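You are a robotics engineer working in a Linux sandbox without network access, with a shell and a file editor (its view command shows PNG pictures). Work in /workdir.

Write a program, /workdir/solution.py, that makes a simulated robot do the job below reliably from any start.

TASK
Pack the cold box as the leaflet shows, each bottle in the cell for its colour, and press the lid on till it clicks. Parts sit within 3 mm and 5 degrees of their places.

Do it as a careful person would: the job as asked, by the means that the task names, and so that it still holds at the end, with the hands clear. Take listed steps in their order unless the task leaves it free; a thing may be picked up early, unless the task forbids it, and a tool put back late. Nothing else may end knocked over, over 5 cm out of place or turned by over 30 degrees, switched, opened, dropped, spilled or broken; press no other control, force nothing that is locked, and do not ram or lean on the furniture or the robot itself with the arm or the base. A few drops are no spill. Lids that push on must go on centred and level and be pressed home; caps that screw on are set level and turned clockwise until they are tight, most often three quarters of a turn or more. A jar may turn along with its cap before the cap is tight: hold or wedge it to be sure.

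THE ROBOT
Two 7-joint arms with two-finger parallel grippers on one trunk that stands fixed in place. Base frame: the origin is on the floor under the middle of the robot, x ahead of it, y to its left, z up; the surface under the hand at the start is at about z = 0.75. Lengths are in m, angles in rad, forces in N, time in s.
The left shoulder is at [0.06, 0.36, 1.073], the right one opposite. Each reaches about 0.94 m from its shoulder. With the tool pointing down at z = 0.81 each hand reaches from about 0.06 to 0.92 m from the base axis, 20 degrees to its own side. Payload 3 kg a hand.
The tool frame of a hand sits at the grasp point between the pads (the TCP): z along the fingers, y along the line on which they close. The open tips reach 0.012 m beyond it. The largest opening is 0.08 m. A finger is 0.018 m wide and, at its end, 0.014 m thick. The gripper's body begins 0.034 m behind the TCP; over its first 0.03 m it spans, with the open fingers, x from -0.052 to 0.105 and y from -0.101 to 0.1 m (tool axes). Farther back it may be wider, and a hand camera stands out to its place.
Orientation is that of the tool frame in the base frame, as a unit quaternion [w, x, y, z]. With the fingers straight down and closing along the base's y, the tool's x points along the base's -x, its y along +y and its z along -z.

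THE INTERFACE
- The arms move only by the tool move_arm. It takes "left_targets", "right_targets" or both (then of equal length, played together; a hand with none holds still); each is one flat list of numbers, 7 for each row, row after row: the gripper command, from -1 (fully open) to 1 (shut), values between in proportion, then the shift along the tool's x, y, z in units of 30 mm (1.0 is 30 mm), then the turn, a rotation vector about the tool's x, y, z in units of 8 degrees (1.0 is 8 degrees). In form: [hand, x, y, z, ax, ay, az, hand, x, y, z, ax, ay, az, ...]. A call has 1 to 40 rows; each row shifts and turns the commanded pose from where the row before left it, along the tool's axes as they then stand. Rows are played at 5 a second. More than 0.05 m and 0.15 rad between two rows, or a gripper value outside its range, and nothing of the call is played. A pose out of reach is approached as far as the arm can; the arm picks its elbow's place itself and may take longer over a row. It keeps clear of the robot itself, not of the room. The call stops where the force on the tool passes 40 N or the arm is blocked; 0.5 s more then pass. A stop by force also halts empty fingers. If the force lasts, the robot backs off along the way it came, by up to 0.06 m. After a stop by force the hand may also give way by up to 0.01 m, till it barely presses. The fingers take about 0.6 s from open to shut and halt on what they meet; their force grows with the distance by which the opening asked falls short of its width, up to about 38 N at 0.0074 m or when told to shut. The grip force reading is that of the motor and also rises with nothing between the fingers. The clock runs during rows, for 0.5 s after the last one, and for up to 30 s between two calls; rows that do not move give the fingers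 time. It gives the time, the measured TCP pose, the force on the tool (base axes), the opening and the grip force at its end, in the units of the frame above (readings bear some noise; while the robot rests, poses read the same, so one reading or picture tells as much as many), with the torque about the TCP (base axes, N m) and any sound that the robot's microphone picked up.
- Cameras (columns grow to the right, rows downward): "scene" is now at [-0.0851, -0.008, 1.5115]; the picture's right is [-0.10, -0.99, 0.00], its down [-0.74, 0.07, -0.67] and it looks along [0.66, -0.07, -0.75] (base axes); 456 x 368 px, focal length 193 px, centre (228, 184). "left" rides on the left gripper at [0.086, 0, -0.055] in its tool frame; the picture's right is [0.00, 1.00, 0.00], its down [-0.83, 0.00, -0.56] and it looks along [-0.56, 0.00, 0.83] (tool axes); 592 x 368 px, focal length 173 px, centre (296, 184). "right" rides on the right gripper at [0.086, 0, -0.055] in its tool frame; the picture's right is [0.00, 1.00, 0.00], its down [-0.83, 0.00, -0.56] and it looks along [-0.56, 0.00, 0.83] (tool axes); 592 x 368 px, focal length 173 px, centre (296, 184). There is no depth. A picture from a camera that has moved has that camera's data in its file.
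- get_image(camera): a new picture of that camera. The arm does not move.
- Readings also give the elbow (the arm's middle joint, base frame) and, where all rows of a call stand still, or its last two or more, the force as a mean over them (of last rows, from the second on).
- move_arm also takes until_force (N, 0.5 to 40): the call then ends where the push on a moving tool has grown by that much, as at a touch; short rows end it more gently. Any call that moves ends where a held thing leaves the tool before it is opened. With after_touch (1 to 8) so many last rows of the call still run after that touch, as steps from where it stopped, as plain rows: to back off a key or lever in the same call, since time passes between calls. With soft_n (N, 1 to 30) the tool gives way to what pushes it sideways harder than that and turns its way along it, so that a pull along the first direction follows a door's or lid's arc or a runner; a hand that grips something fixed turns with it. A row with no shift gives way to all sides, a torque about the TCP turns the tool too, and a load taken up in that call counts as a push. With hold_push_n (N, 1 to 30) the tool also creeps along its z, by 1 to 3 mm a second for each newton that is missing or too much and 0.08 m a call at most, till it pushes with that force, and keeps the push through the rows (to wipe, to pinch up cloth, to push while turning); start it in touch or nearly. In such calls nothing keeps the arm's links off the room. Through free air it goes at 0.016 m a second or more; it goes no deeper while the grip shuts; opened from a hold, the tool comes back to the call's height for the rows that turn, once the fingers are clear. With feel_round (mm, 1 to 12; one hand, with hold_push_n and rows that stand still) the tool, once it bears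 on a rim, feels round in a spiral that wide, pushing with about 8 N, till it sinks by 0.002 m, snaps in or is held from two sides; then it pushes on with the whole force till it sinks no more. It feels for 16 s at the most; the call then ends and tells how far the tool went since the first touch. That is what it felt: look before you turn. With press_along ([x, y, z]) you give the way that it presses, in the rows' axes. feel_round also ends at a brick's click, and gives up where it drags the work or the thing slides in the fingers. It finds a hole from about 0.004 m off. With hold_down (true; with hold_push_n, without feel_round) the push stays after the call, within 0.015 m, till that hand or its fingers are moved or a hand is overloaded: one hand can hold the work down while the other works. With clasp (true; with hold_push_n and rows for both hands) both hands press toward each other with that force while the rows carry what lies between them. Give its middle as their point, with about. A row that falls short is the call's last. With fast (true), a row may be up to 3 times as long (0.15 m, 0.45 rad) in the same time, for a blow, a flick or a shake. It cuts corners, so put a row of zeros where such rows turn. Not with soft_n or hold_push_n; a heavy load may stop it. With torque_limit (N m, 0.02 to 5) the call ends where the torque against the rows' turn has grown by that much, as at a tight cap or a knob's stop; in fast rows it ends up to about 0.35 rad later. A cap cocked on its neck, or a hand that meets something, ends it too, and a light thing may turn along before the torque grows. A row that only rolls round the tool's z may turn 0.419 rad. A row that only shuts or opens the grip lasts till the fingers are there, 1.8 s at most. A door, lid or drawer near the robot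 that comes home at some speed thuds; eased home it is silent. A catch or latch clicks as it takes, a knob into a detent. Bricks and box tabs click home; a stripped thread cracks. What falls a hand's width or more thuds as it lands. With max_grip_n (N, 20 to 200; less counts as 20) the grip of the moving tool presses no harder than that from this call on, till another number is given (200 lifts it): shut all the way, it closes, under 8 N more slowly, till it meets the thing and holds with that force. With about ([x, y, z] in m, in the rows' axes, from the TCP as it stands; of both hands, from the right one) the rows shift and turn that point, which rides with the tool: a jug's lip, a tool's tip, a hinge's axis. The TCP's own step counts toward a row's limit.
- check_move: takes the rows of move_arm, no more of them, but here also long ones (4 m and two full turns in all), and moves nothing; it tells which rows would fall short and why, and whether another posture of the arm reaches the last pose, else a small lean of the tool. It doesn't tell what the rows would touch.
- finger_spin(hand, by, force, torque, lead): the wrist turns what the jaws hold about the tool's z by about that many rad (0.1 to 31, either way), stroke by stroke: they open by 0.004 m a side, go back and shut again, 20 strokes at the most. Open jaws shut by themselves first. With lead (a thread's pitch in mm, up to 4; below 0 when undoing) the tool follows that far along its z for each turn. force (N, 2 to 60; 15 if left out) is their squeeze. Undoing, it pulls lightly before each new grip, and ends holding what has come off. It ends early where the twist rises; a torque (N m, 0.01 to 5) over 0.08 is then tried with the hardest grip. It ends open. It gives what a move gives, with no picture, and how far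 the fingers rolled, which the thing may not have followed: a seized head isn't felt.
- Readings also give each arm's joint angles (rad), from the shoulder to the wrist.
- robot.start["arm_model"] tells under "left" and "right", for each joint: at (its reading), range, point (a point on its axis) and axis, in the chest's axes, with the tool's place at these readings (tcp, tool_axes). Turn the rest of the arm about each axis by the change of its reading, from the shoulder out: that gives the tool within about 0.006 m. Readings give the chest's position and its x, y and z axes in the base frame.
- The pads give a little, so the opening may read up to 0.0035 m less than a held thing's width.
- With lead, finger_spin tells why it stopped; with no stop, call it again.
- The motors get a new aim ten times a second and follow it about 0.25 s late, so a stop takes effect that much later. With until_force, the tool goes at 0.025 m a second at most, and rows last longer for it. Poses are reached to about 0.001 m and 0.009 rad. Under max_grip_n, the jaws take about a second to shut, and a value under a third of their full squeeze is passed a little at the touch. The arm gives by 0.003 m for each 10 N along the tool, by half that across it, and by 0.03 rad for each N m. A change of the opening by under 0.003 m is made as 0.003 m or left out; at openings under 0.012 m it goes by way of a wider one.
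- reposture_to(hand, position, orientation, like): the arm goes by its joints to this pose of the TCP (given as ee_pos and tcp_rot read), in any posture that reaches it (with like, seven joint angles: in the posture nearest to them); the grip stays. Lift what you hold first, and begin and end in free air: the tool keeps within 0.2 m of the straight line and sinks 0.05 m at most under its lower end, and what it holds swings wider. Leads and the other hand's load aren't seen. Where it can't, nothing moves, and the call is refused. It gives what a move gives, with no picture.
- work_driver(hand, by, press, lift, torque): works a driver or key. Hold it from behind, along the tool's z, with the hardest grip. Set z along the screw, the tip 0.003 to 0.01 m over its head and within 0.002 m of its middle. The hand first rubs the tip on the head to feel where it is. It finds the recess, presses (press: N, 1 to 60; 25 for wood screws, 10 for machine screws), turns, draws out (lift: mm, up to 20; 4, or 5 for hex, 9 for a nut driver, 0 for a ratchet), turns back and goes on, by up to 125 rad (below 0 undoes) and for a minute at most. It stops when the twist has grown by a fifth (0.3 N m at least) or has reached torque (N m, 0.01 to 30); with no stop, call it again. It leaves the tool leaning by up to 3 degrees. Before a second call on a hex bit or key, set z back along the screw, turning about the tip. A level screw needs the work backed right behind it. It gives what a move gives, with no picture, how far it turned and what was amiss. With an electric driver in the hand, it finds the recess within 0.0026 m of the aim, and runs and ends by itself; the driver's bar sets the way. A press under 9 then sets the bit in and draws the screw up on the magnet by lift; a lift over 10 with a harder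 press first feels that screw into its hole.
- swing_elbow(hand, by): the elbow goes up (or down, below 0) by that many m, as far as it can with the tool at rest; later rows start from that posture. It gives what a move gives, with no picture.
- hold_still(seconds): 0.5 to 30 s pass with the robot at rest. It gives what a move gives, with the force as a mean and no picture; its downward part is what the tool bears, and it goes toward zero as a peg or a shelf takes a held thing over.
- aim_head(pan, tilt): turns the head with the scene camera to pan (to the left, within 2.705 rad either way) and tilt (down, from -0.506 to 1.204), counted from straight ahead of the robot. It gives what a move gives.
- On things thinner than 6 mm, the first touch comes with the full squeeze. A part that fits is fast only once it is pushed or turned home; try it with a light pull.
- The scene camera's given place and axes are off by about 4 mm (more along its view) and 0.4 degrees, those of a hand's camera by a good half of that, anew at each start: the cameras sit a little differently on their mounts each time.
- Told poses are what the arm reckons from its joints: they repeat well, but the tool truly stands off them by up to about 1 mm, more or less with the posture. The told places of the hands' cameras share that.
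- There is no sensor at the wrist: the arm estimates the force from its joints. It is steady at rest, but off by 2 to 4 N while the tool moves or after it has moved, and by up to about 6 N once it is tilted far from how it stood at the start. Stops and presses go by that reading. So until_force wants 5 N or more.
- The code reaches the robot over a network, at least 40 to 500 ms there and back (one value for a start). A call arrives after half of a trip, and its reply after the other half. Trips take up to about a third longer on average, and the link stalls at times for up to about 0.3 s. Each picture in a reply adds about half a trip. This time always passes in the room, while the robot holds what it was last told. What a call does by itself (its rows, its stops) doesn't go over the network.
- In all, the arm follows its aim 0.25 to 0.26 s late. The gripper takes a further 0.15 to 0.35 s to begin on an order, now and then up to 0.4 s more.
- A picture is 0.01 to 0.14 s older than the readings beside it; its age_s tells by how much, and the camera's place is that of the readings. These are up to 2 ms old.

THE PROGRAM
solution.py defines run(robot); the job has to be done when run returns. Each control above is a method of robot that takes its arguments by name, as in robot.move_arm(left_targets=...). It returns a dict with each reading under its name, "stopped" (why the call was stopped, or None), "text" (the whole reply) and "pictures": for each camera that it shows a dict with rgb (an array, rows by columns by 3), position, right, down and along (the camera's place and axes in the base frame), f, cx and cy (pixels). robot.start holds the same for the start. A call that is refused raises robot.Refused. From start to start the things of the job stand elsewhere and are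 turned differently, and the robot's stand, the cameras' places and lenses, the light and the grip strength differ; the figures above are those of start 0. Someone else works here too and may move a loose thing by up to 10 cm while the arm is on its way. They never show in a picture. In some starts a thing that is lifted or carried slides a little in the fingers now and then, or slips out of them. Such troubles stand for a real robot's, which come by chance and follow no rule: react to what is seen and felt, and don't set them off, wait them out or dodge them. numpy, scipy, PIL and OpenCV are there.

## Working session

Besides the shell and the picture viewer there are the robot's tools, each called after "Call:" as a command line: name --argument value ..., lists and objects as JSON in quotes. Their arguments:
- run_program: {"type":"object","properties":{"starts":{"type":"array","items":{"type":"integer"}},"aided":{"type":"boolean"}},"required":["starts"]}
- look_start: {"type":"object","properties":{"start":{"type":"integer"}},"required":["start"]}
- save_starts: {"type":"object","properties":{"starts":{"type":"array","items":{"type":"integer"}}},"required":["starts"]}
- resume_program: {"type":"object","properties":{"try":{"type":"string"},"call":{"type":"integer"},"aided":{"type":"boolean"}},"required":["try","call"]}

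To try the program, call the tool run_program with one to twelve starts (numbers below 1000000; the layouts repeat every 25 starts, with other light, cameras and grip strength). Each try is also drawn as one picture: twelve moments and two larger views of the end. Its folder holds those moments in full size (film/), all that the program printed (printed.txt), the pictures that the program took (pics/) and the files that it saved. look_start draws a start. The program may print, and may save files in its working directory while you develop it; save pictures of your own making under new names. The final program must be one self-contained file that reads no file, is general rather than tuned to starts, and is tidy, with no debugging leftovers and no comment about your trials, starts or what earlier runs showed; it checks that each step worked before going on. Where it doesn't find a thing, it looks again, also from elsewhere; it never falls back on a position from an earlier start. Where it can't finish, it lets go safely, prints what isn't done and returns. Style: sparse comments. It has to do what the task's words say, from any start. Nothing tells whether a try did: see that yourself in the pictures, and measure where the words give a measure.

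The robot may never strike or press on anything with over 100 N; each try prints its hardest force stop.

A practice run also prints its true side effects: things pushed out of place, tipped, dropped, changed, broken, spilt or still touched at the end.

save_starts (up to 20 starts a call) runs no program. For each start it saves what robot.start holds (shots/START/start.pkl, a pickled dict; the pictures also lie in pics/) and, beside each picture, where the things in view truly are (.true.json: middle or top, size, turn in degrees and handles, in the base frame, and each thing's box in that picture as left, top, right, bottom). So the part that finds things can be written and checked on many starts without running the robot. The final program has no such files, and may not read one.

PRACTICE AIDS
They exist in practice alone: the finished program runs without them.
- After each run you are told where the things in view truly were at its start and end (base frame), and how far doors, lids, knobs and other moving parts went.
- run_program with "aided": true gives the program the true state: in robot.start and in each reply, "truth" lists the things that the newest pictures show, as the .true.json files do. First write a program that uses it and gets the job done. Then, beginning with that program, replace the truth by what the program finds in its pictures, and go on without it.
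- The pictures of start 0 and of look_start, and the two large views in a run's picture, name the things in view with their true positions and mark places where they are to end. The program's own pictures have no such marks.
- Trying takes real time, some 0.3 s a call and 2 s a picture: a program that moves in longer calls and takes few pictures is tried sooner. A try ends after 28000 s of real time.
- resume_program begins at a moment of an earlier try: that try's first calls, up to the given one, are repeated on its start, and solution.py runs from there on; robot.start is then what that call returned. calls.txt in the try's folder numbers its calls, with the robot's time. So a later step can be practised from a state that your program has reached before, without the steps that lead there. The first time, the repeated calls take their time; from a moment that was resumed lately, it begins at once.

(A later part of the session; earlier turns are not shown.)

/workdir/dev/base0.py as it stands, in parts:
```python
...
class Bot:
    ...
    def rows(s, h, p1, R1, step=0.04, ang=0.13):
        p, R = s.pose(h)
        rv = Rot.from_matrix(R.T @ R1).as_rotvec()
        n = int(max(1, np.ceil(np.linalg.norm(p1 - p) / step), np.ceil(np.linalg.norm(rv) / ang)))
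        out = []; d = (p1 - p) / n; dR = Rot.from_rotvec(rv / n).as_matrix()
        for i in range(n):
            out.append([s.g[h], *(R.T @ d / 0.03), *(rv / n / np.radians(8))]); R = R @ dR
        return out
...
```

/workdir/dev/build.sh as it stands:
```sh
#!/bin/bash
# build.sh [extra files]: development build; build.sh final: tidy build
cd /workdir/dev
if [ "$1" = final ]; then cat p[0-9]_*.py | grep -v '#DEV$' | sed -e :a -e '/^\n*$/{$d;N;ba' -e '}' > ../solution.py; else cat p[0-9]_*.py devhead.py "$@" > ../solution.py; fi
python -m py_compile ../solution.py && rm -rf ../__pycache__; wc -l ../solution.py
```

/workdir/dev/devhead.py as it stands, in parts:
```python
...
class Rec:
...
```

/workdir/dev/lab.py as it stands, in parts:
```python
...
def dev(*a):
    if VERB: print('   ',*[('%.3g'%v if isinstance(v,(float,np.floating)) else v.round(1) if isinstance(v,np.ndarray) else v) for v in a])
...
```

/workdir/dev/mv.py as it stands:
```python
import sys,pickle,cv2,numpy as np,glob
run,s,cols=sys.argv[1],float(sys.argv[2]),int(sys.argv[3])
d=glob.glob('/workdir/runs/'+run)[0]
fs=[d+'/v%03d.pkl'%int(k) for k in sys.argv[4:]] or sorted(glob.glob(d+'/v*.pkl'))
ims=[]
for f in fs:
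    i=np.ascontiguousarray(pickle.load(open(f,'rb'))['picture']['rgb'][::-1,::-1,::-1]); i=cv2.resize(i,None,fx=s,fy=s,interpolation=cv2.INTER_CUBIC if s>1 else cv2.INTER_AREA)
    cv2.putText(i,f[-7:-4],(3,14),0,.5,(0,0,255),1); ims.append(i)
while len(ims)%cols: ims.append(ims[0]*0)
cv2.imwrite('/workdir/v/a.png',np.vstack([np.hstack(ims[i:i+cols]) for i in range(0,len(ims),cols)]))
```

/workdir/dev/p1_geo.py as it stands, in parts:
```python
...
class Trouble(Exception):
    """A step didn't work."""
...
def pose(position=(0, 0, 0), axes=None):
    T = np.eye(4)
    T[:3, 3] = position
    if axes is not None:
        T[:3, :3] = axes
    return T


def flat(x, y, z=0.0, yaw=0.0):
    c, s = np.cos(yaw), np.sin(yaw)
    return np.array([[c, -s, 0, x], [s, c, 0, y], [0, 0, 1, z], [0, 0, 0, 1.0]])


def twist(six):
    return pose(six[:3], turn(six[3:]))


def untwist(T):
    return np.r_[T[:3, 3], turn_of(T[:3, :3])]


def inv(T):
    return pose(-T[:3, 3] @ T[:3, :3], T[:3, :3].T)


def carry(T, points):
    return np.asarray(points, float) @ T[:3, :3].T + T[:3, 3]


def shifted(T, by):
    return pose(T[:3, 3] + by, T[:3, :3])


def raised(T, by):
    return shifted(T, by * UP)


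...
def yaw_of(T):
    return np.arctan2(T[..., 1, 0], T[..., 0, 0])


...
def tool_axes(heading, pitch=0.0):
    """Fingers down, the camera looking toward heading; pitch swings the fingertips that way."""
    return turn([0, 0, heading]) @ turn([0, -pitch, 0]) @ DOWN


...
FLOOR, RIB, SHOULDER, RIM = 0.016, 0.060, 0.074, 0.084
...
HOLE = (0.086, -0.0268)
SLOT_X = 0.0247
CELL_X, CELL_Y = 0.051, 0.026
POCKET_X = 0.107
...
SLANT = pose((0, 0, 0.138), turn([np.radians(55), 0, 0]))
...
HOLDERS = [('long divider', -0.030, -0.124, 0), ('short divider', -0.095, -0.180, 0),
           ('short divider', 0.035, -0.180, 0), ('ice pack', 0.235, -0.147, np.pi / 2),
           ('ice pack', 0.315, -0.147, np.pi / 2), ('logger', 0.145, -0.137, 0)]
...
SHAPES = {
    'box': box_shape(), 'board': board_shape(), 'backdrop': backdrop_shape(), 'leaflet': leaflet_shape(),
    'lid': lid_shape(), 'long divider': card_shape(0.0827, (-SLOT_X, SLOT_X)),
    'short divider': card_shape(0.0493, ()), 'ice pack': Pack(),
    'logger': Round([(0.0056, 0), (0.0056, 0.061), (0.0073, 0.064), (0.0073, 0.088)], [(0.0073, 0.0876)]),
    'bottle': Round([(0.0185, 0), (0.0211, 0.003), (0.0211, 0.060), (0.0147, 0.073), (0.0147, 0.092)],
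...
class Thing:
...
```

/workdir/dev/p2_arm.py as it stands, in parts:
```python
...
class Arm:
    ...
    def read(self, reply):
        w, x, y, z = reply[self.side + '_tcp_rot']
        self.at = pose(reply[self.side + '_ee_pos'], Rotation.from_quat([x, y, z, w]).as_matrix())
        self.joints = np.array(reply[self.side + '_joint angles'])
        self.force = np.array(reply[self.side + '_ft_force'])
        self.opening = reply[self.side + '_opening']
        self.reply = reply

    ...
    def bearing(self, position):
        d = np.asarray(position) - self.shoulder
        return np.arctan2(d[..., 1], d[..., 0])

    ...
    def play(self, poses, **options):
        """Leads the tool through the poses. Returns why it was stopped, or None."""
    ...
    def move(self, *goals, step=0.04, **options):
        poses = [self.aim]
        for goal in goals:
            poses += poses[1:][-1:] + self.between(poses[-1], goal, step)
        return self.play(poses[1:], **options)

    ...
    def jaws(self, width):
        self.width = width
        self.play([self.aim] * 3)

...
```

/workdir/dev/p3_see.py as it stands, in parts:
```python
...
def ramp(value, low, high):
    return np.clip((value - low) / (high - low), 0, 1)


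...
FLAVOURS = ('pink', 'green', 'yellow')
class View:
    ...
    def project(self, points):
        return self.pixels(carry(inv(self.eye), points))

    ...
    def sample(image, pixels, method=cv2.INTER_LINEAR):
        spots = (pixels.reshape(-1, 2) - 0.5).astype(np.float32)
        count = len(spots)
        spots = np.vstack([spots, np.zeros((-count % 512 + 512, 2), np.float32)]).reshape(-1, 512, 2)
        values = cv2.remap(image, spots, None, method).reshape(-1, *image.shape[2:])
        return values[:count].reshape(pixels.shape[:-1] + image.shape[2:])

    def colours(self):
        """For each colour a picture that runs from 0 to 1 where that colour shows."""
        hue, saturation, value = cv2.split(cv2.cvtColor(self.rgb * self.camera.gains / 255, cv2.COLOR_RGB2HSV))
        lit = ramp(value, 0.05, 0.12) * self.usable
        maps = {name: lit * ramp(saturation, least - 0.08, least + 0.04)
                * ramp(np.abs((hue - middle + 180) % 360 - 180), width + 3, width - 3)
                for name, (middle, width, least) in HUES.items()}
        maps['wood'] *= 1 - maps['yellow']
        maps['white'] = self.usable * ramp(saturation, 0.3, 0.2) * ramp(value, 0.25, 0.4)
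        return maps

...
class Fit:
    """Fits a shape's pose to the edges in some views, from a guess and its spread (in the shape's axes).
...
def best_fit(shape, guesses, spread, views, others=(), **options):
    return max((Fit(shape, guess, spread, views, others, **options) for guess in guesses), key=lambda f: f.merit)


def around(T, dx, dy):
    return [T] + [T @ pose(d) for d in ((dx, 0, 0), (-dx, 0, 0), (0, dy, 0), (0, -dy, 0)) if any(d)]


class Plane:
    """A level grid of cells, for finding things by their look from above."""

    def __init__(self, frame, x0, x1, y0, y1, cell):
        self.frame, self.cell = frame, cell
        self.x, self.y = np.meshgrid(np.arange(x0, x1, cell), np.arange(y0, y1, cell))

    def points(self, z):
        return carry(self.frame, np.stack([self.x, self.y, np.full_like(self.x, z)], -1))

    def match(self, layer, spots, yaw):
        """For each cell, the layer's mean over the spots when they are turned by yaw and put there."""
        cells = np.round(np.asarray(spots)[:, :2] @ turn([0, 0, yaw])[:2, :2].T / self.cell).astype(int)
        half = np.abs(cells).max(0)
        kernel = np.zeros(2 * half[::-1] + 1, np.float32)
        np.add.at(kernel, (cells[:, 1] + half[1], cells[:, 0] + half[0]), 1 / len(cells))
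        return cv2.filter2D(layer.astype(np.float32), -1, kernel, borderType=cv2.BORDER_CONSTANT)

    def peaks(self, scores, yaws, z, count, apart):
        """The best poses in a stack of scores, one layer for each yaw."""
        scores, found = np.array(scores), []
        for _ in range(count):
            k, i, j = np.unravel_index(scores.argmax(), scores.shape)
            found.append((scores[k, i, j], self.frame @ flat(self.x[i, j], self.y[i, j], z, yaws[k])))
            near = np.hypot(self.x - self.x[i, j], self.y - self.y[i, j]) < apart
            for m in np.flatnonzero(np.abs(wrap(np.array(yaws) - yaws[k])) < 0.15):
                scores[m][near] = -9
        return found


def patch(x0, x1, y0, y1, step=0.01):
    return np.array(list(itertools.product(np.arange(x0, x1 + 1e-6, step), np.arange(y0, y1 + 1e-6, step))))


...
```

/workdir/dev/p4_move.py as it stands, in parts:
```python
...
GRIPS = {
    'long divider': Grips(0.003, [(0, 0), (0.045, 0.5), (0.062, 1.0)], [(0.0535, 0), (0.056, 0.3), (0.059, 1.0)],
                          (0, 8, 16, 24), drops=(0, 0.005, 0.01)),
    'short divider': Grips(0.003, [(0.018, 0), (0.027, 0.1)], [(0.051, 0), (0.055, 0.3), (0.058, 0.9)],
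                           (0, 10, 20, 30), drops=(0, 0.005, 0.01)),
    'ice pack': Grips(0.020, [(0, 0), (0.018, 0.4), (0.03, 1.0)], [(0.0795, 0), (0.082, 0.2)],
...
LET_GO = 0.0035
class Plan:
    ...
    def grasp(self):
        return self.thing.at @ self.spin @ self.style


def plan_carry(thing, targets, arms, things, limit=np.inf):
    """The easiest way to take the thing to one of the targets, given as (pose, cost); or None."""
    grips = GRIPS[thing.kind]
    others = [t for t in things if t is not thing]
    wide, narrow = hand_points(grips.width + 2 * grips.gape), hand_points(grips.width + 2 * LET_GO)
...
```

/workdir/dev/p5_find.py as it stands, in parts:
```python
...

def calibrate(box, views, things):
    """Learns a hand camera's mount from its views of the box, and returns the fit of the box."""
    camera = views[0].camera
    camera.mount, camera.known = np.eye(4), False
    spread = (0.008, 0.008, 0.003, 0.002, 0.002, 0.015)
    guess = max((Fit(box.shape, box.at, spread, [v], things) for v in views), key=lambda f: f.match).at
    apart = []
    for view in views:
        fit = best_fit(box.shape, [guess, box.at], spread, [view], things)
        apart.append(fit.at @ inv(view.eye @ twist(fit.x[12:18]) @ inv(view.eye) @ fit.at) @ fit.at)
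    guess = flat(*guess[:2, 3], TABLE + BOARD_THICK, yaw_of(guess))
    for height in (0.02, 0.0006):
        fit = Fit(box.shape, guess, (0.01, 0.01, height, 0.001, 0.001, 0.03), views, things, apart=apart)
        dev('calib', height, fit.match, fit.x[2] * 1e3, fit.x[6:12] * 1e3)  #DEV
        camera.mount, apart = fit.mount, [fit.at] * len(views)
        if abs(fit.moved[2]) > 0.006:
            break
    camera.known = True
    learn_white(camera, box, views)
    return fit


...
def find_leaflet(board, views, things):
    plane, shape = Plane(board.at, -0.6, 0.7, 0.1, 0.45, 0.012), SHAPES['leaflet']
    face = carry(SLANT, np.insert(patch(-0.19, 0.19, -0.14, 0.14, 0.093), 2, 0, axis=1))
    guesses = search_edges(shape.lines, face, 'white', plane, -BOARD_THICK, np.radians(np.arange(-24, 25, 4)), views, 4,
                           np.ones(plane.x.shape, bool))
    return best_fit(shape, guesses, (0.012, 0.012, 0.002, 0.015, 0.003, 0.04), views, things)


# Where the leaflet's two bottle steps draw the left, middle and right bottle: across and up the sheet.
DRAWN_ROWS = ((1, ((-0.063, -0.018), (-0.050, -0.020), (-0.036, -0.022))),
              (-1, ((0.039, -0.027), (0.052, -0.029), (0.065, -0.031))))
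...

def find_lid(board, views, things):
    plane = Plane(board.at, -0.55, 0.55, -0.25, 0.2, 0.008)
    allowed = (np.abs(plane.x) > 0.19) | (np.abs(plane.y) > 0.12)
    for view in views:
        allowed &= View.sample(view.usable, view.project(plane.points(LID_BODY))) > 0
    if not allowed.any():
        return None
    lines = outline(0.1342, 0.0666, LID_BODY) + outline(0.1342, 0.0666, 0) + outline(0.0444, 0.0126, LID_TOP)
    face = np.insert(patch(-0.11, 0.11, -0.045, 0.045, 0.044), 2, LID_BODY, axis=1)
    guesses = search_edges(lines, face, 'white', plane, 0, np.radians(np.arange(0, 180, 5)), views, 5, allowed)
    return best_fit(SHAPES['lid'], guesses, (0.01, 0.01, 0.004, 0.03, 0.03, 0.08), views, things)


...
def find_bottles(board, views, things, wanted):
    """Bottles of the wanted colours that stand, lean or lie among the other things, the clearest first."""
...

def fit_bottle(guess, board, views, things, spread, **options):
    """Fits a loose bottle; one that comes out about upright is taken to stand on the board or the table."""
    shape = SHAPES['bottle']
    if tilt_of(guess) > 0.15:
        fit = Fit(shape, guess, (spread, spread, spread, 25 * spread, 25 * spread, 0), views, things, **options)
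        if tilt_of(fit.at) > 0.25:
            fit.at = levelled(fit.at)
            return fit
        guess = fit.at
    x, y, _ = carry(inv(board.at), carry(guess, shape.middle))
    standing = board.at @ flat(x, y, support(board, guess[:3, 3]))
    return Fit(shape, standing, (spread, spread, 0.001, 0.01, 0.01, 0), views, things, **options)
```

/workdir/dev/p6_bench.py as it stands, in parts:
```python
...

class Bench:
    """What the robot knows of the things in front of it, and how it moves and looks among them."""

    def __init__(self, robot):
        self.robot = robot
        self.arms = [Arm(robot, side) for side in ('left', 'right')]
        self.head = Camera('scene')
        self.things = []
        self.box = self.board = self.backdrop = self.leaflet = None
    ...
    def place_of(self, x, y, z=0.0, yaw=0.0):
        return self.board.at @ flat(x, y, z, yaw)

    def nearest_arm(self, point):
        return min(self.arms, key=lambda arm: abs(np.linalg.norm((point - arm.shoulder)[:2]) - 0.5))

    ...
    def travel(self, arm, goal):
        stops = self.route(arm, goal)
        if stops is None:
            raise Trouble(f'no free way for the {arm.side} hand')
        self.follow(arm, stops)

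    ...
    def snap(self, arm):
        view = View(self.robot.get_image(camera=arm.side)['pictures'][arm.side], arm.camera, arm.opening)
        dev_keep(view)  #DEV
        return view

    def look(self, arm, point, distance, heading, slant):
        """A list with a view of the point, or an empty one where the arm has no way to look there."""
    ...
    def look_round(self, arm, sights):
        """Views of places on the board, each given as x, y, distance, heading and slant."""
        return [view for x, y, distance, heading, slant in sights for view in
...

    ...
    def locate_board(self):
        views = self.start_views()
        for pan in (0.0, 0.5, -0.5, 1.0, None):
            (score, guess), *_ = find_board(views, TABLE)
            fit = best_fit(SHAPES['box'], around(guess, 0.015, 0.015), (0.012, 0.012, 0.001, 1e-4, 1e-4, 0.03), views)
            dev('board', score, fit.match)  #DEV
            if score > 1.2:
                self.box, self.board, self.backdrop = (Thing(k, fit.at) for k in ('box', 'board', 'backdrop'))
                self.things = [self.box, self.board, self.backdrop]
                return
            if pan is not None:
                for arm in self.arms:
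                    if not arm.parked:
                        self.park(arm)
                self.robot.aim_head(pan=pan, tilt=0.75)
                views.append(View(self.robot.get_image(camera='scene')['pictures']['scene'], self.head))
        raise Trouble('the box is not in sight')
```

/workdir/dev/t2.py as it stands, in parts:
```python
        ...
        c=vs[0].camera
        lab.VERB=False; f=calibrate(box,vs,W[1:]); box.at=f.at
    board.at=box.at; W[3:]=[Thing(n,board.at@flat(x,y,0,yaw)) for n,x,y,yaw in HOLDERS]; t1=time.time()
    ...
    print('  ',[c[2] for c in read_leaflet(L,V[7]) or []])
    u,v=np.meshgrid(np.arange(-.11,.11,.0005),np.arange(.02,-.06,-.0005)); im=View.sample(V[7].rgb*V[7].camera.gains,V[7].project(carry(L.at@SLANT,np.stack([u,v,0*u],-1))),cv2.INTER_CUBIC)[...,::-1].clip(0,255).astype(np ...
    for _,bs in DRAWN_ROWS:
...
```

View /workdir/v/a.png

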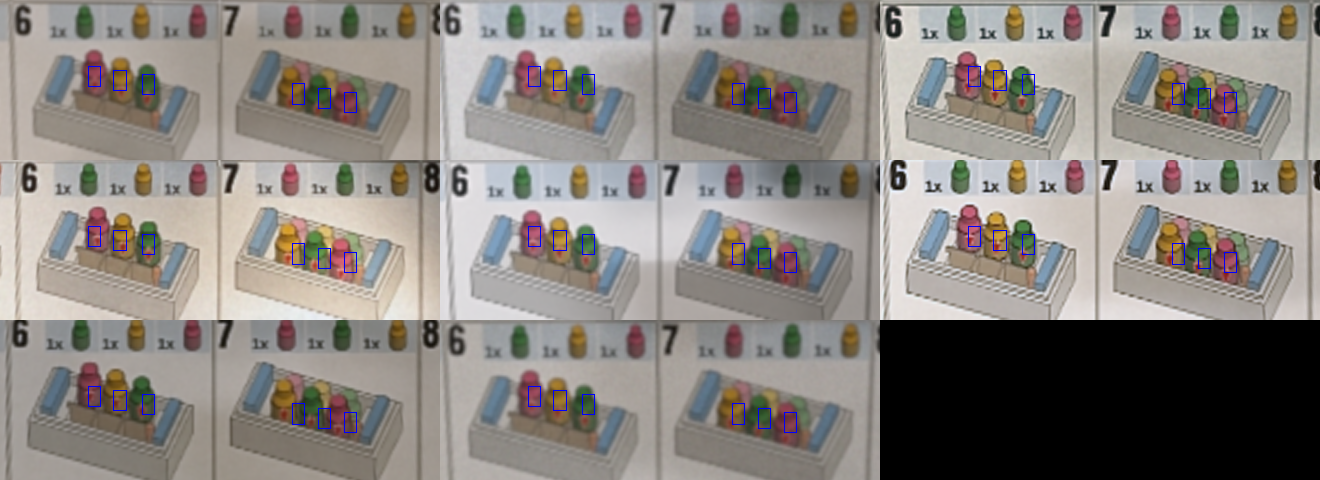

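```bash
cd /workdir/dev; python - <<'E'
s=open('p3_see.py').read()
s=s.replace('''    def colours(self):
        """For each colour a picture that runs from 0 to 1 where that colour shows."""''','''    def colours(self, pale=1.0):
        """For each colour a picture that runs from 0 to 1 where that colour shows."""''')
s=s.replace("ramp(saturation, least - 0.08, least + 0.04)","ramp(saturation / pale, least - 0.08, least + 0.04)")
s=s[:s.index("def around(")]+s[s.index("class Plane:"):]
open('p3_see.py','w').write(s)
s=open('p5_find.py').read()
a=s.index("DRAWN_ROWS = "); b=s.index("def find_lid")
s=s[:a]+'''DRAWN_ROWS = ((1, ((-0.065, -0.016), (-0.0515, -0.019), (-0.038, -0.022))),
              (-1, ((0.0345, -0.023), (0.048, -0.026), (0.061, -0.029))))


def read_leaflet(leaflet, view):
    """The bottles as (column, row, colour) in the leaflet's order; None where that isn't clear."""
    maps, cells = view.colours(pale=0.8), []
    spot, shifts = patch(-0.003, 0.003, -0.005, 0.005, 0.001), patch(-0.005, 0.005, -0.005, 0.005, 0.001)
    for row, drawn in DRAWN_ROWS:
        points = shifts[:, None, None] + np.array(drawn)[:, None] + spot
        pixels = view.project(carry(leaflet.at @ SLANT, np.insert(points, 2, 0, axis=3)))
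        shares = np.stack([View.sample(maps[c], pixels).mean(2) for c in FLAVOURS], 2)
        ranked = np.sort(shares, axis=2)
        lead = ranked[..., -1] - ranked[..., -2]
        best = lead.sum(1).argmax()
        dev('read', shifts[best] * 1e3, lead[best] * 10)  #DEV
        if lead[best].min() < 0.3:
            return None
        cells += [(column, row, FLAVOURS[k]) for column, k in zip((-1, 0, 1), shares[best].argmax(1))]
    return cells


'''+s[b:]
s=s.replace("def fit_bottle(guess, board, views, things, spread, **options):","def fit_bottle(guess, board, views, things, spread):").replace(", views, things, **options)",", views, things)")
open('p5_find.py','w').write(s)
s=open('p6_bench.py').read()
s=s.replace("""best_fit(SHAPES['box'], around(guess, 0.015, 0.015), (0.012, 0.012, 0.001, 1e-4, 1e-4, 0.03), views)""","""Fit(SHAPES['box'], guess, (0.012, 0.012, 0.001, 0, 0, 0.025), views)""")
s=s.replace("""                self.things = [self.box, self.board, self.backdrop]
                return
""","""                self.things = [self.box, self.board, self.backdrop]
                return
""")
s+='''    def get_ready(self, arm):
        """Calibrates the arm's camera on the box, unless that is done. Returns the views that it took."""
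        views = []
        middle = self.box.middle()
        for sights in (((-0.8, 0.24, 0.5), (0, 0.34, 0.5), (0.8, 0.24, 0.5)), ((0.4, 0.3, 0.3), (-0.4, 0.3, 0.7))):
            if arm.camera.known:
                break
            for aside, distance, slant in sights:
                views += self.look(arm, middle, distance, arm.bearing(middle) + aside, slant)
            if len(views) > 1:
                fit = calibrate(self.box, views, self.others(self.box))
                arm.camera.known = fit.match > 0.6
                if arm.camera.known:
                    self.box.at = fit.at
        if not arm.camera.known:
            raise Trouble(f'the {arm.side} camera does not make out the box')
        return views

    def survey(self):
        """Finds everything, and returns the leaflet's cells for the bottles."""
        self.locate_board()
        unseen = Thing('leaflet', self.place_of(0.35, 0.18))
        self.things.append(unseen)
        arm = self.nearest_arm(self.place_of(0.3, 0)[:3, 3])
        views = self.get_ready(arm)
        self.board.at = self.backdrop.at = self.box.at
        self.things += [Thing(kind, self.place_of(x, y, 0, yaw)) for kind, x, y, yaw in HOLDERS]
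        views += self.look_round(arm, BOTTLE_SIGHTS)
        self.things.remove(unseen)
        cells = self.study_leaflet(arm, views)
        self.seek_bottles([colour for *_, colour in cells], views)
        self.seek_lid()
        return cells

    def study_leaflet(self, arm, views):
        for distance, aside in ((0.2, 0), (0.17, 0.3), (0.25, -0.3)):
            fit = find_leaflet(self.board, views, self.others(self.leaflet))
            self.leaflet = self.leaflet or Thing('leaflet', fit.at)
            self.leaflet.at, self.things = fit.at, self.others(self.leaflet) + [self.leaflet]
            steps = carry(fit.at @ SLANT, (0, -0.02, 0))
            for view in self.look(arm, steps, distance, yaw_of(fit.at) + np.pi / 2 + aside, 0.85):
                views.append(view)
                self.leaflet.at = Fit(self.leaflet.shape, fit.at, (0.004, 0.004, 0.003, 0.02, 0.003, 0.02), views[-4:],
                                      self.others(self.leaflet)).at
                cells = read_leaflet(self.leaflet, view)
                if cells:
                    return cells
        raise Trouble('the leaflet cannot be read')

    def loose(self, name):
        return [t for t in self.things if name in (t.name, t.kind) and not t.packed]

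    def seek_bottles(self, wanted, views=()):
        """Adds bottles of the wanted colours to the things, looking from more places while one is missing."""
        wanted, views = list(wanted), list(views)
        for sights in ([] if views else BOTTLE_SIGHTS, *FURTHER_SIGHTS):
            if sights:
                arm = self.nearest_arm(self.place_of(*sights[0][:2])[:3, 3])
                views += self.get_ready(arm) + self.look_round(arm, sights)
            for bottle in find_bottles(self.board, views, self.things, wanted):
                self.things.append(bottle)
                wanted.remove(bottle.colour)
            if not wanted:
                return
        raise Trouble(f'a {wanted[0]} bottle is not in sight')

    def seek_lid(self):
        for sights in LID_SIGHTS:
            arm = self.nearest_arm(self.place_of(*sights[0][:2])[:3, 3])
            self.get_ready(arm)
            fit = find_lid(self.board, self.look_round(arm, sights), self.things)
            if fit and fit.match > 0.6:
                dev('lid', fit.match, carry(inv(self.board.at), fit.at[:3, 3]) * 1e3, np.degrees(yaw_of(inv(self.board.at) @ fit.at)))  #DEV
                self.things.append(Thing('lid', fit.at))
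                return
        raise Trouble('the lid is not in sight')


'''
s=s.replace("\n\n\n    def get_ready","\n\n    def get_ready")
s=s.replace("class Bench:",'''# Places on the board to look at: x, y, distance, heading and slant.
BOTTLE_SIGHTS = [(0.2, -0.06, 0.3, 1.1, 0.3), (0.3, 0, 0.38, 1.57, 0.6), (0.42, -0.05, 0.3, 2.4, 0.35),
                 (0.3, 0.07, 0.28, 1.57, 0.1)]
FURTHER_SIGHTS = [[(0.5, 0, 0.3, 1.57, 0.2), (0.35, -0.15, 0.28, 2.6, 0.1), (0.1, -0.1, 0.3, 2.6, 0.3)],
                  [(-0.1, -0.1, 0.32, 1.57, 0.3), (-0.3, -0.05, 0.32, 2.6, 0.4), (-0.25, 0, 0.35, 1.57, 0.6)]]
LID_SIGHTS = [[(-0.31, -0.06, 0.3, 1.7, 0.45), (-0.31, -0.06, 0.28, 2.8, 0.45)],
              [(-0.25, -0.06, 0.4, 2.2, 0.7), (-0.25, -0.06, 0.4, 1.4, 0.4)],
              [(0.3, -0.05, 0.4, 1.57, 0.4), (0.2, -0.05, 0.4, 2.4, 0.4)]]


class Bench:''')
open('p6_bench.py','w').write(s)
E
cat > p7_hand.py <<'E'
# ---------------------------------------------------------------- handling

class Fitting:
    """How a part goes in: how high over its place it meets the first tight spot, and how well it must be aimed."""

    def __init__(self, entry, aim):
        self.entry, self.aim = entry, aim


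FITTINGS = {'long divider': Fitting(RIB - FLOOR, 0.0003), 'short divider': Fitting(RIM - FLOOR, 0.0005),
            'ice pack': Fitting(RIM - FLOOR, 0.0005), 'logger': Fitting(RIB - FLOOR, 0.0004),
            'bottle': Fitting(RIM - FLOOR, 0.001), 'lid': Fitting(RIM - SHOULDER, 0.0005)}
HOVER = 0.055


def descent(T, *legs):
    """Poses straight down from T; each leg is a distance and the length of its rows."""
    depths = [0.0]
    for distance, step in legs:
        if distance > 0:
            depths += list(depths[-1] + np.linspace(0, distance, int(np.ceil(distance / step)) + 1)[1:])
    return [raised(T, -d) for d in depths[1:]]


class Handler(Bench):
    """Picks things up, carries them and puts them in."""

    def refit(self, thing, views):
        """Measures a resting thing anew."""
        others = self.others(thing)
        if thing.kind == 'bottle':
            return fit_bottle(thing.at, self.board, views, others, 0.002)
        if thing.kind == 'lid':
            return Fit(thing.shape, thing.at, (0.003, 0.003, 0.001, 0.01, 0.01, 0.02), views, others)
        return Fit(thing.shape, thing.at, (0.002, 0.0015, 0.0007, 0.02, 0.01, 0.012), views, others)

    def settle(self, arm, goal, points, tolerance, tries=7):
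        """Nudges the tool till these points of it stand over their places at the goal."""
        random = np.random.default_rng(1)
        for k in range(tries):
            miss = carry(goal, points) - carry(arm.at, points)
            if np.abs(miss[:, :2] @ self.box.at[:2, :2]).max() < tolerance * (1 + 0.1 * k) and abs(miss[0, 2]) < 0.0015:
                break
            off = untwist(inv(arm.at) @ goal)
            arm.play([shifted(arm.aim @ twist(0.7 * off), random.normal(0, 1, 3) * (0.0001, 0.0001, 0.0003))])
        dev('settle', k, (carry(goal, points) - carry(arm.at, points))[:2] @ self.box.at[:3, :3] * 1e3)  #DEV

    def pick(self, plan):
        arm, thing, grips = plan.arm, plan.thing, GRIPS[plan.thing.kind]
        self.get_ready(arm)
        arm.width = grips.width + 2 * grips.gape
        self.travel(arm, raised(plan.grasp(), HOVER))
        before = plan.grasp()
        fit = self.refit(thing, [self.snap(arm)])
        dev('refit', thing.name, fit.match, fit.count, fit.moved * 1e3)  #DEV
        if fit.match < 0.45:
            raise Trouble(f'the {thing.name} is not where it was')
        thing.at = fit.at
        plan.face(before)
        grasp = plan.grasp()
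        arm.move(raised(grasp, 0.022))
        if arm.play(descent(raised(grasp, 0.022), (0.022, 0.005)), until_force=8):
            arm.move(raised(arm.at, HOVER))
            raise Trouble(f'the fingers met something at the {thing.name}')
        self.settle(arm, grasp, np.zeros((1, 3)), 0.0007, 3)
        thing.at = thing.at @ plan.spin
        local = inv(thing.at) @ arm.at
        arm.hold = inv(pose(local[:3, 3] * (1, 0, 1), tool_axes(0, np.arctan2(local[0, 2], -local[2, 2]))))
        arm.jaws(0)
        dev('shut', arm.opening * 1e3, arm.reply[arm.side + '_finger_force'], arm.force)  #DEV
        if not -0.005 < arm.opening - grips.width < 0.003:
            arm.jaws(grips.width + 2 * grips.gape)
            arm.move(raised(arm.at, HOVER))
            raise Trouble(f'the fingers missed the {thing.name}')
        arm.load = thing
        stopped = arm.play(descent(arm.aim, (0.012, 0.006))[:0] + [raised(arm.aim, h) for h in (0.005, 0.015, 0.03, 0.05)])
        if stopped:
            raise Trouble(f'the {thing.name} did not come up ({stopped})')

    def gauge(self, arm):
        """Measures how the load sits in the fingers, and the box with it, in one picture."""
        thing, view = arm.load, self.snap(arm)
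        fit = Fit(thing.shape, view.tool @ arm.hold, (0.003, 0.0007, 0.003, 0.01, 0.04, 0.01), [view], jitter=0)
        thing.at, arm.hold = fit.at, inv(view.tool) @ fit.at
        box = Fit(self.box.shape, self.box.at, (0.0015, 0.0015, 0.001, 0.003, 0.003, 0.005), [view], self.others(self.box), 0)
        dev('gauge', fit.match, fit.count, fit.moved * 1e3, fit.doubt * 1e3, 'box', box.match, box.count, box.moved * 1e3)  #DEV
        if box.match > 0.5 and box.count > 80:
            self.box.at = box.at

    def insert(self, plan, cell):
        """Puts the load into its cell, given in the box frame."""
        arm, thing, fitting = plan.arm, plan.thing, FITTINGS[plan.thing.kind]

        def tool(height):
            return raised(self.box.at @ cell, height) @ inv(arm.hold)

        self.travel(arm, tool(fitting.entry + 0.014))
        self.gauge(arm)
        arm.move(tool(fitting.entry + 0.004))
        self.gauge(arm)
        feet = carry(arm.hold, [thing.shape.hull.min(0) * (1, 0, 0), thing.shape.hull.max(0) * (1, 0, 0)])
        self.settle(arm, tool(fitting.entry + 0.004), feet, fitting.aim)
        height = arm.at[2, 3] - tool(0)[2, 3]
        end = plan.drop or -0.003
        legs = (0.011, 0.0015), (height - 0.011 - end - 0.007, 0.005), (0.007, 0.0018)
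        stopped = arm.play(descent(arm.aim, *legs), until_force=6)
        dev('down', stopped, (inv(self.box.at @ cell) @ arm.at @ arm.hold)[:3, 3] * 1e3, arm.force)  #DEV
        height = arm.at[2, 3] - tool(0)[2, 3]
        if height > plan.drop + 0.004:
            self.snap(arm)  #DEV
            raise Trouble(f'the {thing.name} does not go in')
        arm.jaws(GRIPS[thing.kind].width + 2 * LET_GO)
        arm.load, thing.at, thing.packed = None, self.box.at @ cell, True
        arm.play([raised(arm.aim, h) for h in (0.006, 0.015, 0.03, 0.055)])
        view = self.snap(arm)
        fit = Fit(thing.shape, thing.at, (0.002, 0.002, 0.004, 0.02, 0.02, 0.02), [view], self.others(thing))
        dev('check', thing.name, fit.match, fit.count, fit.moved * 1e3, fit.doubt * 1e3)  #DEV

    def pack(self, name, cells):
        plan = None
        for thing in self.loose(name):
            plan = plan_carry(thing, [(self.box.at @ c, 0) for c in cells], self.arms, self.things,
                              plan.cost if plan else np.inf) or plan
        if plan is None:
            raise Trouble(f'no grip on the {name}')
        dev('PLAN', name, plan.arm.side, plan.style[:3, 3] * 1e3, np.degrees(np.arctan2(plan.style[0, 2], -plan.style[2, 2])), plan.drop, plan.cost)  #DEV
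        cell = inv(self.box.at) @ plan.target
        self.pick(plan)
        self.insert(plan, cell)
        return min(cells, key=lambda c: np.linalg.norm(c[:3, 3] - cell[:3, 3]))


E
python - <<'E'
s=open('/workdir/dev/p4_move.py').read()
s=s.replace('''        return self.thing.at @ self.spin @ self.style
''','''        return self.thing.at @ self.spin @ self.style

    def face(self, grasp):
        """Keeps the hand's heading as in this grasp, after a round thing was measured anew."""
        if isinstance(self.thing.shape, Round):
            self.spin = flat(0, 0, 0, yaw_of(inv(self.thing.at) @ grasp @ inv(self.style)))
''')
open('/workdir/dev/p4_move.py','w').write(s)
E
cat > e5.py <<'E'
def run(robot):
    import traceback
    robot = Rec(robot); b = Handler(robot); robot.bench = b
    try:
        cells = b.survey()
        b.pack('long divider', [flat(0, 0, FLOOR)])
        for x in (-1, 1): b.pack('short divider', [flat(x * SLOT_X, 0, FLOOR, np.pi / 2)])
        for x in (-1, 1): b.pack('ice pack', [flat(x * POCKET_X, 0, FLOOR, np.pi / 2)])
        b.pack('logger', [flat(*HOLE, FLOOR)])
        for c, r, colour in cells: b.pack(colour + ' bottle', [flat(c * CELL_X, r * CELL_Y, FLOOR)])
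        b.pack('lid', [flat(0, 0, SHOULDER)])
    except Exception:
        dev(traceback.format_exc()[-600:])
E
./build.sh e5.py; sed -i 's/lab.VERB=False$/lab.VERB=True/; s/^    u,v=np.meshgrid/    lab.VERB=False; u,v=np.meshgrid/' t2.py;  python t2.py 006_start0 007_start{5,13,26} | grep -A3 leaflet | grep -v '^--'
```

```text
1490 ../solution.py
006_start0 leaflet [348.  231.5  -5.5] [1.7 0.1 0.2] 0.77 true [348. 235. 124.]
    read [2. 3.] [9.5 9.4 8.9]
    read [1. 1.] [8.4 8.3 7.7]
   ['pink', 'yellow', 'green', 'yellow', 'green', 'pink']
007_start5 leaflet [350.3 230.7  -5. ] [ 2.   0.1 -0. ] 0.81 true [349. 235. 124.]
    read [3. 5.] [9.3 9.5 8.5]
    read [-1.  3.] [9.3 8.  7.2]
   ['pink', 'yellow', 'green', 'yellow', 'green', 'pink']
007_start13 leaflet [353.3 252.5  -5.7] [ 1.4  0.2 -0.7] 0.84 true [352. 259. 124.]
    read [-1.  5.] [8.1 8.8 8.7]
    read [-2.  5.] [9.  8.9 8.6]
   ['pink', 'yellow', 'green', 'yellow', 'green', 'pink']
007_start26 leaflet [347.1 230.   -5.8] [0.9 0.2 0.3] 0.86 true [348. 235. 124.]
    read [0. 2.] [9.9 9.4 9.5]
    read [1. 1.] [9.1 9.2 8.3]
   ['pink', 'yellow', 'green', 'yellow', 'green', 'pink']
```

Call:
run_program --starts '[10,11]' --aided true

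```text
start 10: the program ran to its end; ended at 110 s after 65 calls; force stops 0; side effects: cold cross0 is still touched; picture: runs/008_start10/film.png
truly, at the start (base frame, m): long divider middle [0.521, 0.18, 0.787], turned -90.0 degrees; short divider middle [0.465, 0.245, 0.787], turned -90.0 degrees; short divider middle [0.465, 0.115, 0.787], turned -90.0 degrees; ice pack middle [0.498, -0.085, 0.802], turned -90.0 degrees; ice pack middle [0.498, -0.165, 0.802], turned -90.0 degrees; pink yoghurt bottle middle [0.686, -0.125, 0.805], turned -90.0 degrees; yellow yoghurt bottle middle [0.455, -0.319, 0.771], turned -179.0 degrees; green yoghurt bottle middle [0.608, -0.05, 0.805], turned -90.0 degrees; yellow yoghurt bottle middle [0.686, -0.05, 0.805], turned -90.0 degrees; green yoghurt bottle middle [0.701, -0.33, 0.796], turned 42.0 degrees; pink yoghurt bottle middle [0.661, -0.209, 0.805], turned -179.0 degrees; temperature logger middle [0.508, 0.005, 0.803], turned -90.0 degrees; cold box lid middle [0.639, 0.458, 0.795], turned 104.0 degrees; cold box middle [0.645, 0.15, 0.801], turned -90.0 degrees; packing board middle [0.583, 0.15, 0.767], turned -90.0 degrees; cold box leaflet middle [0.861, -0.201, 0.883], turned -89.0 degrees
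truly, at the end (base frame, m): long divider middle [0.646, 0.15, 0.802], turned -90.0 degrees; short divider middle [0.649, 0.175, 0.86], turned -180.0 degrees; short divider middle [0.465, 0.115, 0.787], turned -90.0 degrees; ice pack middle [0.498, -0.085, 0.802], turned -90.0 degrees; ice pack middle [0.498, -0.165, 0.802], turned -90.0 degrees; pink yoghurt bottle middle [0.686, -0.125, 0.805], turned -90.0 degrees; yellow yoghurt bottle middle [0.455, -0.319, 0.771], turned -179.0 degrees; green yoghurt bottle middle [0.608, -0.05, 0.805], turned -90.0 degrees; yellow yoghurt bottle middle [0.686, -0.05, 0.805], turned -90.0 degrees; temperature logger middle [0.508, 0.005, 0.803], turned -90.0 degrees; cold box lid middle [0.639, 0.458, 0.795], turned 104.0 degrees; cold box middle [0.646, 0.15, 0.799], turned -90.0 degrees; packing board middle [0.583, 0.15, 0.767], turned -90.0 degrees; woven sack middle [0.942, 0.255, 1.122]; cold box leaflet middle [0.861, -0.201, 0.883], turned -89.0 degrees

start 11: the program ran to its end; ended at 76 s after 47 calls; force stops 0; side effects: cold long is still touched; picture: runs/008_start11/film.png
truly, at the start (base frame, m): long divider middle [0.708, 0.112, 0.787], turned -135.0 degrees; short divider middle [0.714, 0.198, 0.787], turned -135.0 degrees; short divider middle [0.622, 0.106, 0.787], turned -135.0 degrees; ice pack middle [0.504, -0.059, 0.802], turned -135.0 degrees; ice pack middle [0.448, -0.115, 0.802], turned -135.0 degrees; pink yoghurt bottle middle [0.605, -0.247, 0.805], turned -172.0 degrees; yellow yoghurt bottle middle [0.366, -0.137, 0.805], turned -17.0 degrees; green yoghurt bottle middle [0.6, -0.126, 0.805], turned -33.0 degrees; yellow yoghurt bottle middle [0.662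, -0.167, 0.805], turned -135.0 degrees; green yoghurt bottle middle [0.532, -0.353, 0.796], turned -70.0 degrees; pink yoghurt bottle middle [0.566, -0.18, 0.805], turned 130.0 degrees; temperature logger middle [0.575, -0.002, 0.803], turned -135.0 degrees; cold box lid middle [0.955, 0.274, 0.795], turned 66.0 degrees; cold box leaflet middle [0.694, -0.408, 0.883], turned -135.0 degrees; cold box middle [0.774, 0.004, 0.801], turned -135.0 degrees; packing board middle [0.73, 0.047, 0.767], turned -135.0 degrees
truly, at the end (base frame, m): long divider middle [0.776, 0.005, 0.842], turned -135.0 degrees; short divider middle [0.714, 0.198, 0.787], turned -135.0 degrees; short divider middle [0.622, 0.106, 0.787], turned -135.0 degrees; ice pack middle [0.504, -0.059, 0.802], turned -135.0 degrees; ice pack middle [0.448, -0.115, 0.802], turned -135.0 degrees; pink yoghurt bottle middle [0.605, -0.247, 0.805], turned -172.0 degrees; yellow yoghurt bottle middle [0.366, -0.137, 0.805], turned -17.0 degrees; green yoghurt bottle middle [0.6, -0.126, 0.805], turned -33.0 degrees; yellow yoghurt bottle middle [0.662, -0.167, 0.805], turned -135.0 degrees; green yoghurt bottle middle [0.532, -0.353, 0.796], turned -70.0 degrees; pink yoghurt bottle middle [0.566, -0.18, 0.805], turned 130.0 degrees; cold box lid middle [0.955, 0.274, 0.795], turned 66.0 degrees; cold box middle [0.775, 0.004, 0.801], turned -135.0 degrees; packing board middle [0.73, 0.047, 0.767], turned -135.0 degrees; woven sack middle [1.058, -0.132, 1.122]; cold box leaflet middle [0.694, -0.408, 0.883], turned -135.0 degrees
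```

```bash
cd /workdir; cat runs/008_start10/log.txt | cut -c1-220
```

```text
  0.0 #0 v-1 board 2.15 0.947
 11.8 #7 v2 calib 0.02 0.959 -0.139 [-1.4 -0.6 -4.0 0.1 -2.5 -3.0]
 11.8 #7 v2 calib 0.0006 0.96 -0.00958 [-1.4 -0.6 -4.1 0.1 -2.6 -3.0]
 28.4 #17 v7 read [-2.0 4.0] [9.8 9.4 9.6]
 28.4 #17 v7 read [-1.0 2.0] [8.8 9.2 9.0]
 28.4 #17 v7 bottle pink 0.854 0.899 [359.4 16.4 46.3] 0.348
 28.4 #17 v7 bottle pink 0.815 0.894 [275.7 41.4 46.1] 0.516
 28.4 #17 v7 bottle green 0.804 0.85 [480.8 57.4 36.8] 0.766
 28.4 #17 v7 bottle green 0.779 0.795 [199.9 -36.7 46.1] 0.506
 28.4 #17 v7 bottle yellow 0.762 0.857 [200.5 40.9 46.0] 0.443
 28.4 #17 v7 bottle yellow 0.599 0.86 [469.8 -189.0 11.5] 90.9
 45.7 #24 v10 calib 0.02 0.947 -1.57 [-0.2 -0.1 -0.5 1.7 1.5 0.3]
 45.7 #24 v10 calib 0.0006 0.946 -0.0522 [-0.2 0.6 -1.9 1.7 1.5 0.4]
 52.4 #28 v12 lid 0.943 [-308.7 -7.1 -0.6] 14.6
 52.4 #28 v12 PLAN long divider right [0.0 0.0 53.5] 0 0 0.254
 60.9 #31 v13 refit long divider 0.929 203 [-0.1 -0.2 -0.1 3.4 3.0 0.3]
 64.2 #33 v13 settle 0 [0.1 0.2 -0.1]
 66.0 #34 v13 shut 2.7 21.5 [-0.3 0.3 1.5]
 70.3 #37 v14 gauge 0.936 174 [-0.7 0.0 -1.2 -1.3 39.6 1.0] [0.2 0.1 1.1 1.2 9.0 0.9] box 0.832 487 [0.7 0.4 -0.4 3.8 -0.5 -1.2]
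 72.5 #39 v15 gauge 0.891 174 [0.7 -0.1 1.5 -0.8 -35.3 -1.0] [0.2 0.1 1.2 1.4 6.5 1.1] box 0.783 497 [0.1 0.1 -0.0 1.8 1.1 -0.4]
 79.8 #46 v15 settle 6 [-0.4 -0.4 0.8 -0.4 0.0 0.5]
 84.7 #47 v15 STOP stopped in row 19 (right hand): the force on the tool changed by as much as was asked; the commanded pose now lies on the row's line, as far along as the tool got
 84.7 #47 v15 down stopped in row 19 (right hand): the force on the tool changed by as much as was asked; the commanded pose now lies on the row's line, as far along as the tool got [-0.2 0.0 0.3] [-0.3 -0.4 2.3]
 88.0 #50 v16 check long divider 0.927 166 [-1.2 -0.1 1.2 6.5 -6.9 -0.8] [0.6 0.3 1.4 3.1 14.8 1.2]
 88.0 #50 v16 PLAN short divider right [-18.0 0.0 51.0] 0 0 0.0539
 90.8 #52 v17 refit short divider 0.862 126 [0.2 -0.1 0.2 -2.3 2.3 -0.6]
 94.1 #54 v17 settle 0 [0.2 0.5 -0.4]
 95.9 #55 v17 shut 2.7 22.7 [0.2 1.1 1.9]
101.4 #58 v18 gauge 0.895 71 [-0.3 -0.1 2.0 -0.8 13.8 -1.2] [1.2 0.1 2.2 2.4 37.5 2.3] box 0.98 624 [0.4 -0.1 0.7 -2.6 0.2 0.1]
102.8 #60 v19 gauge 0.91 70 [-0.6 0.0 1.9 -1.0 13.9 0.8] [1.2 0.1 2.2 2.5 37.9 2.2] box 0.98 615 [-0.2 0.2 -0.2 0.8 -2.9 -1.5]
106.2 #63 v19 settle 3 [-0.5 0.3 -0.8 -0.0 0.3 -0.2]
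109.2 #64 v19 STOP stopped in row 11 (right hand): the force on the tool changed by as much as was asked; the commanded pose now lies on the row's line, as far along as the tool got
109.2 #64 v19 down stopped in row 11 (right hand): the force on the tool changed by as much as was asked; the commanded pose now lies on the row's line, as far along as the tool got [0.9 0.9 60.2] [-1.0 -1.0 1.6]
109.2 #65 v20 Traceback (most recent call last):
  File "solution.py", line 1484, in run
    for x in (-1, 1): b.pack('short divider', [flat(x * SLOT_X, 0, FLOOR, np.pi / 2)])
                      ~~~~~~^^^^^^^^^^^^^^^^^^^^^^^^^^^^^^^^^^^^^^^^^^^^^^^^^^^^^^^^^^
  File "solution.py", line 1443, in pack
    self.insert(plan, cell)
    ~~~~~~~~~~~^^^^^^^^^^^^
  File "solution.py", line 1425, in insert
    raise Trouble(f'the {thing.name} does not go in')
<run_path>.Trouble: the short divider does not go in
```

```bash
cd /workdir; sed -n '/PLAN/,$p' runs/008_start11/log.txt | cut -c1-200 | sed 's/stopped in row.*tool got/STOP/' | head -12; python dev/mv.py 008_start10 1.2 2 14 17 19 20
```

```text
 48.4 #28 v12 PLAN long divider right [0.0 0.0 56.0] 8 0 0.67
 58.3 #31 v13 refit long divider 0.842 204 [-0.3 0.7 0.2 2.7 0.2 0.0]
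 62.0 #34 v13 settle 1 [0.3 0.6 0.4]
 63.6 #35 v13 shut 2.1 38.1 [-0.8 -1.7 -1.3]
 67.7 #38 v14 gauge 0.914 114 [-1.5 0.7 -2.5 2.3 26.7 6.2] [0.2 0.1 0.8 1.7 7.2 1.4] box 0.798 551 [-0.3 -0.7 0.4 2.2 -1.1 7.1]
 68.8 #40 v15 gauge 0.901 114 [-0.6 0.0 -1.0 2.2 16.6 -0.5] [0.2 0.1 0.9 1.5 7.7 1.4] box 0.893 550 [0.2 0.0 -0.4 2.7 -0.4 0.1]
 73.2 #45 v15 settle 5 [0.4 0.3 1.2 0.4 0.1 0.9]
 76.0 #46 v15 STOP STOP
 76.0 #46 v15 down STOP [0.3 0.1 35.8] [-0
 76.0 #47 v16 Traceback (most recent call last):
  File "solution.py", line 1483, in run
    b.pack('long divider', [flat(0, 0, FLOOR)])
```

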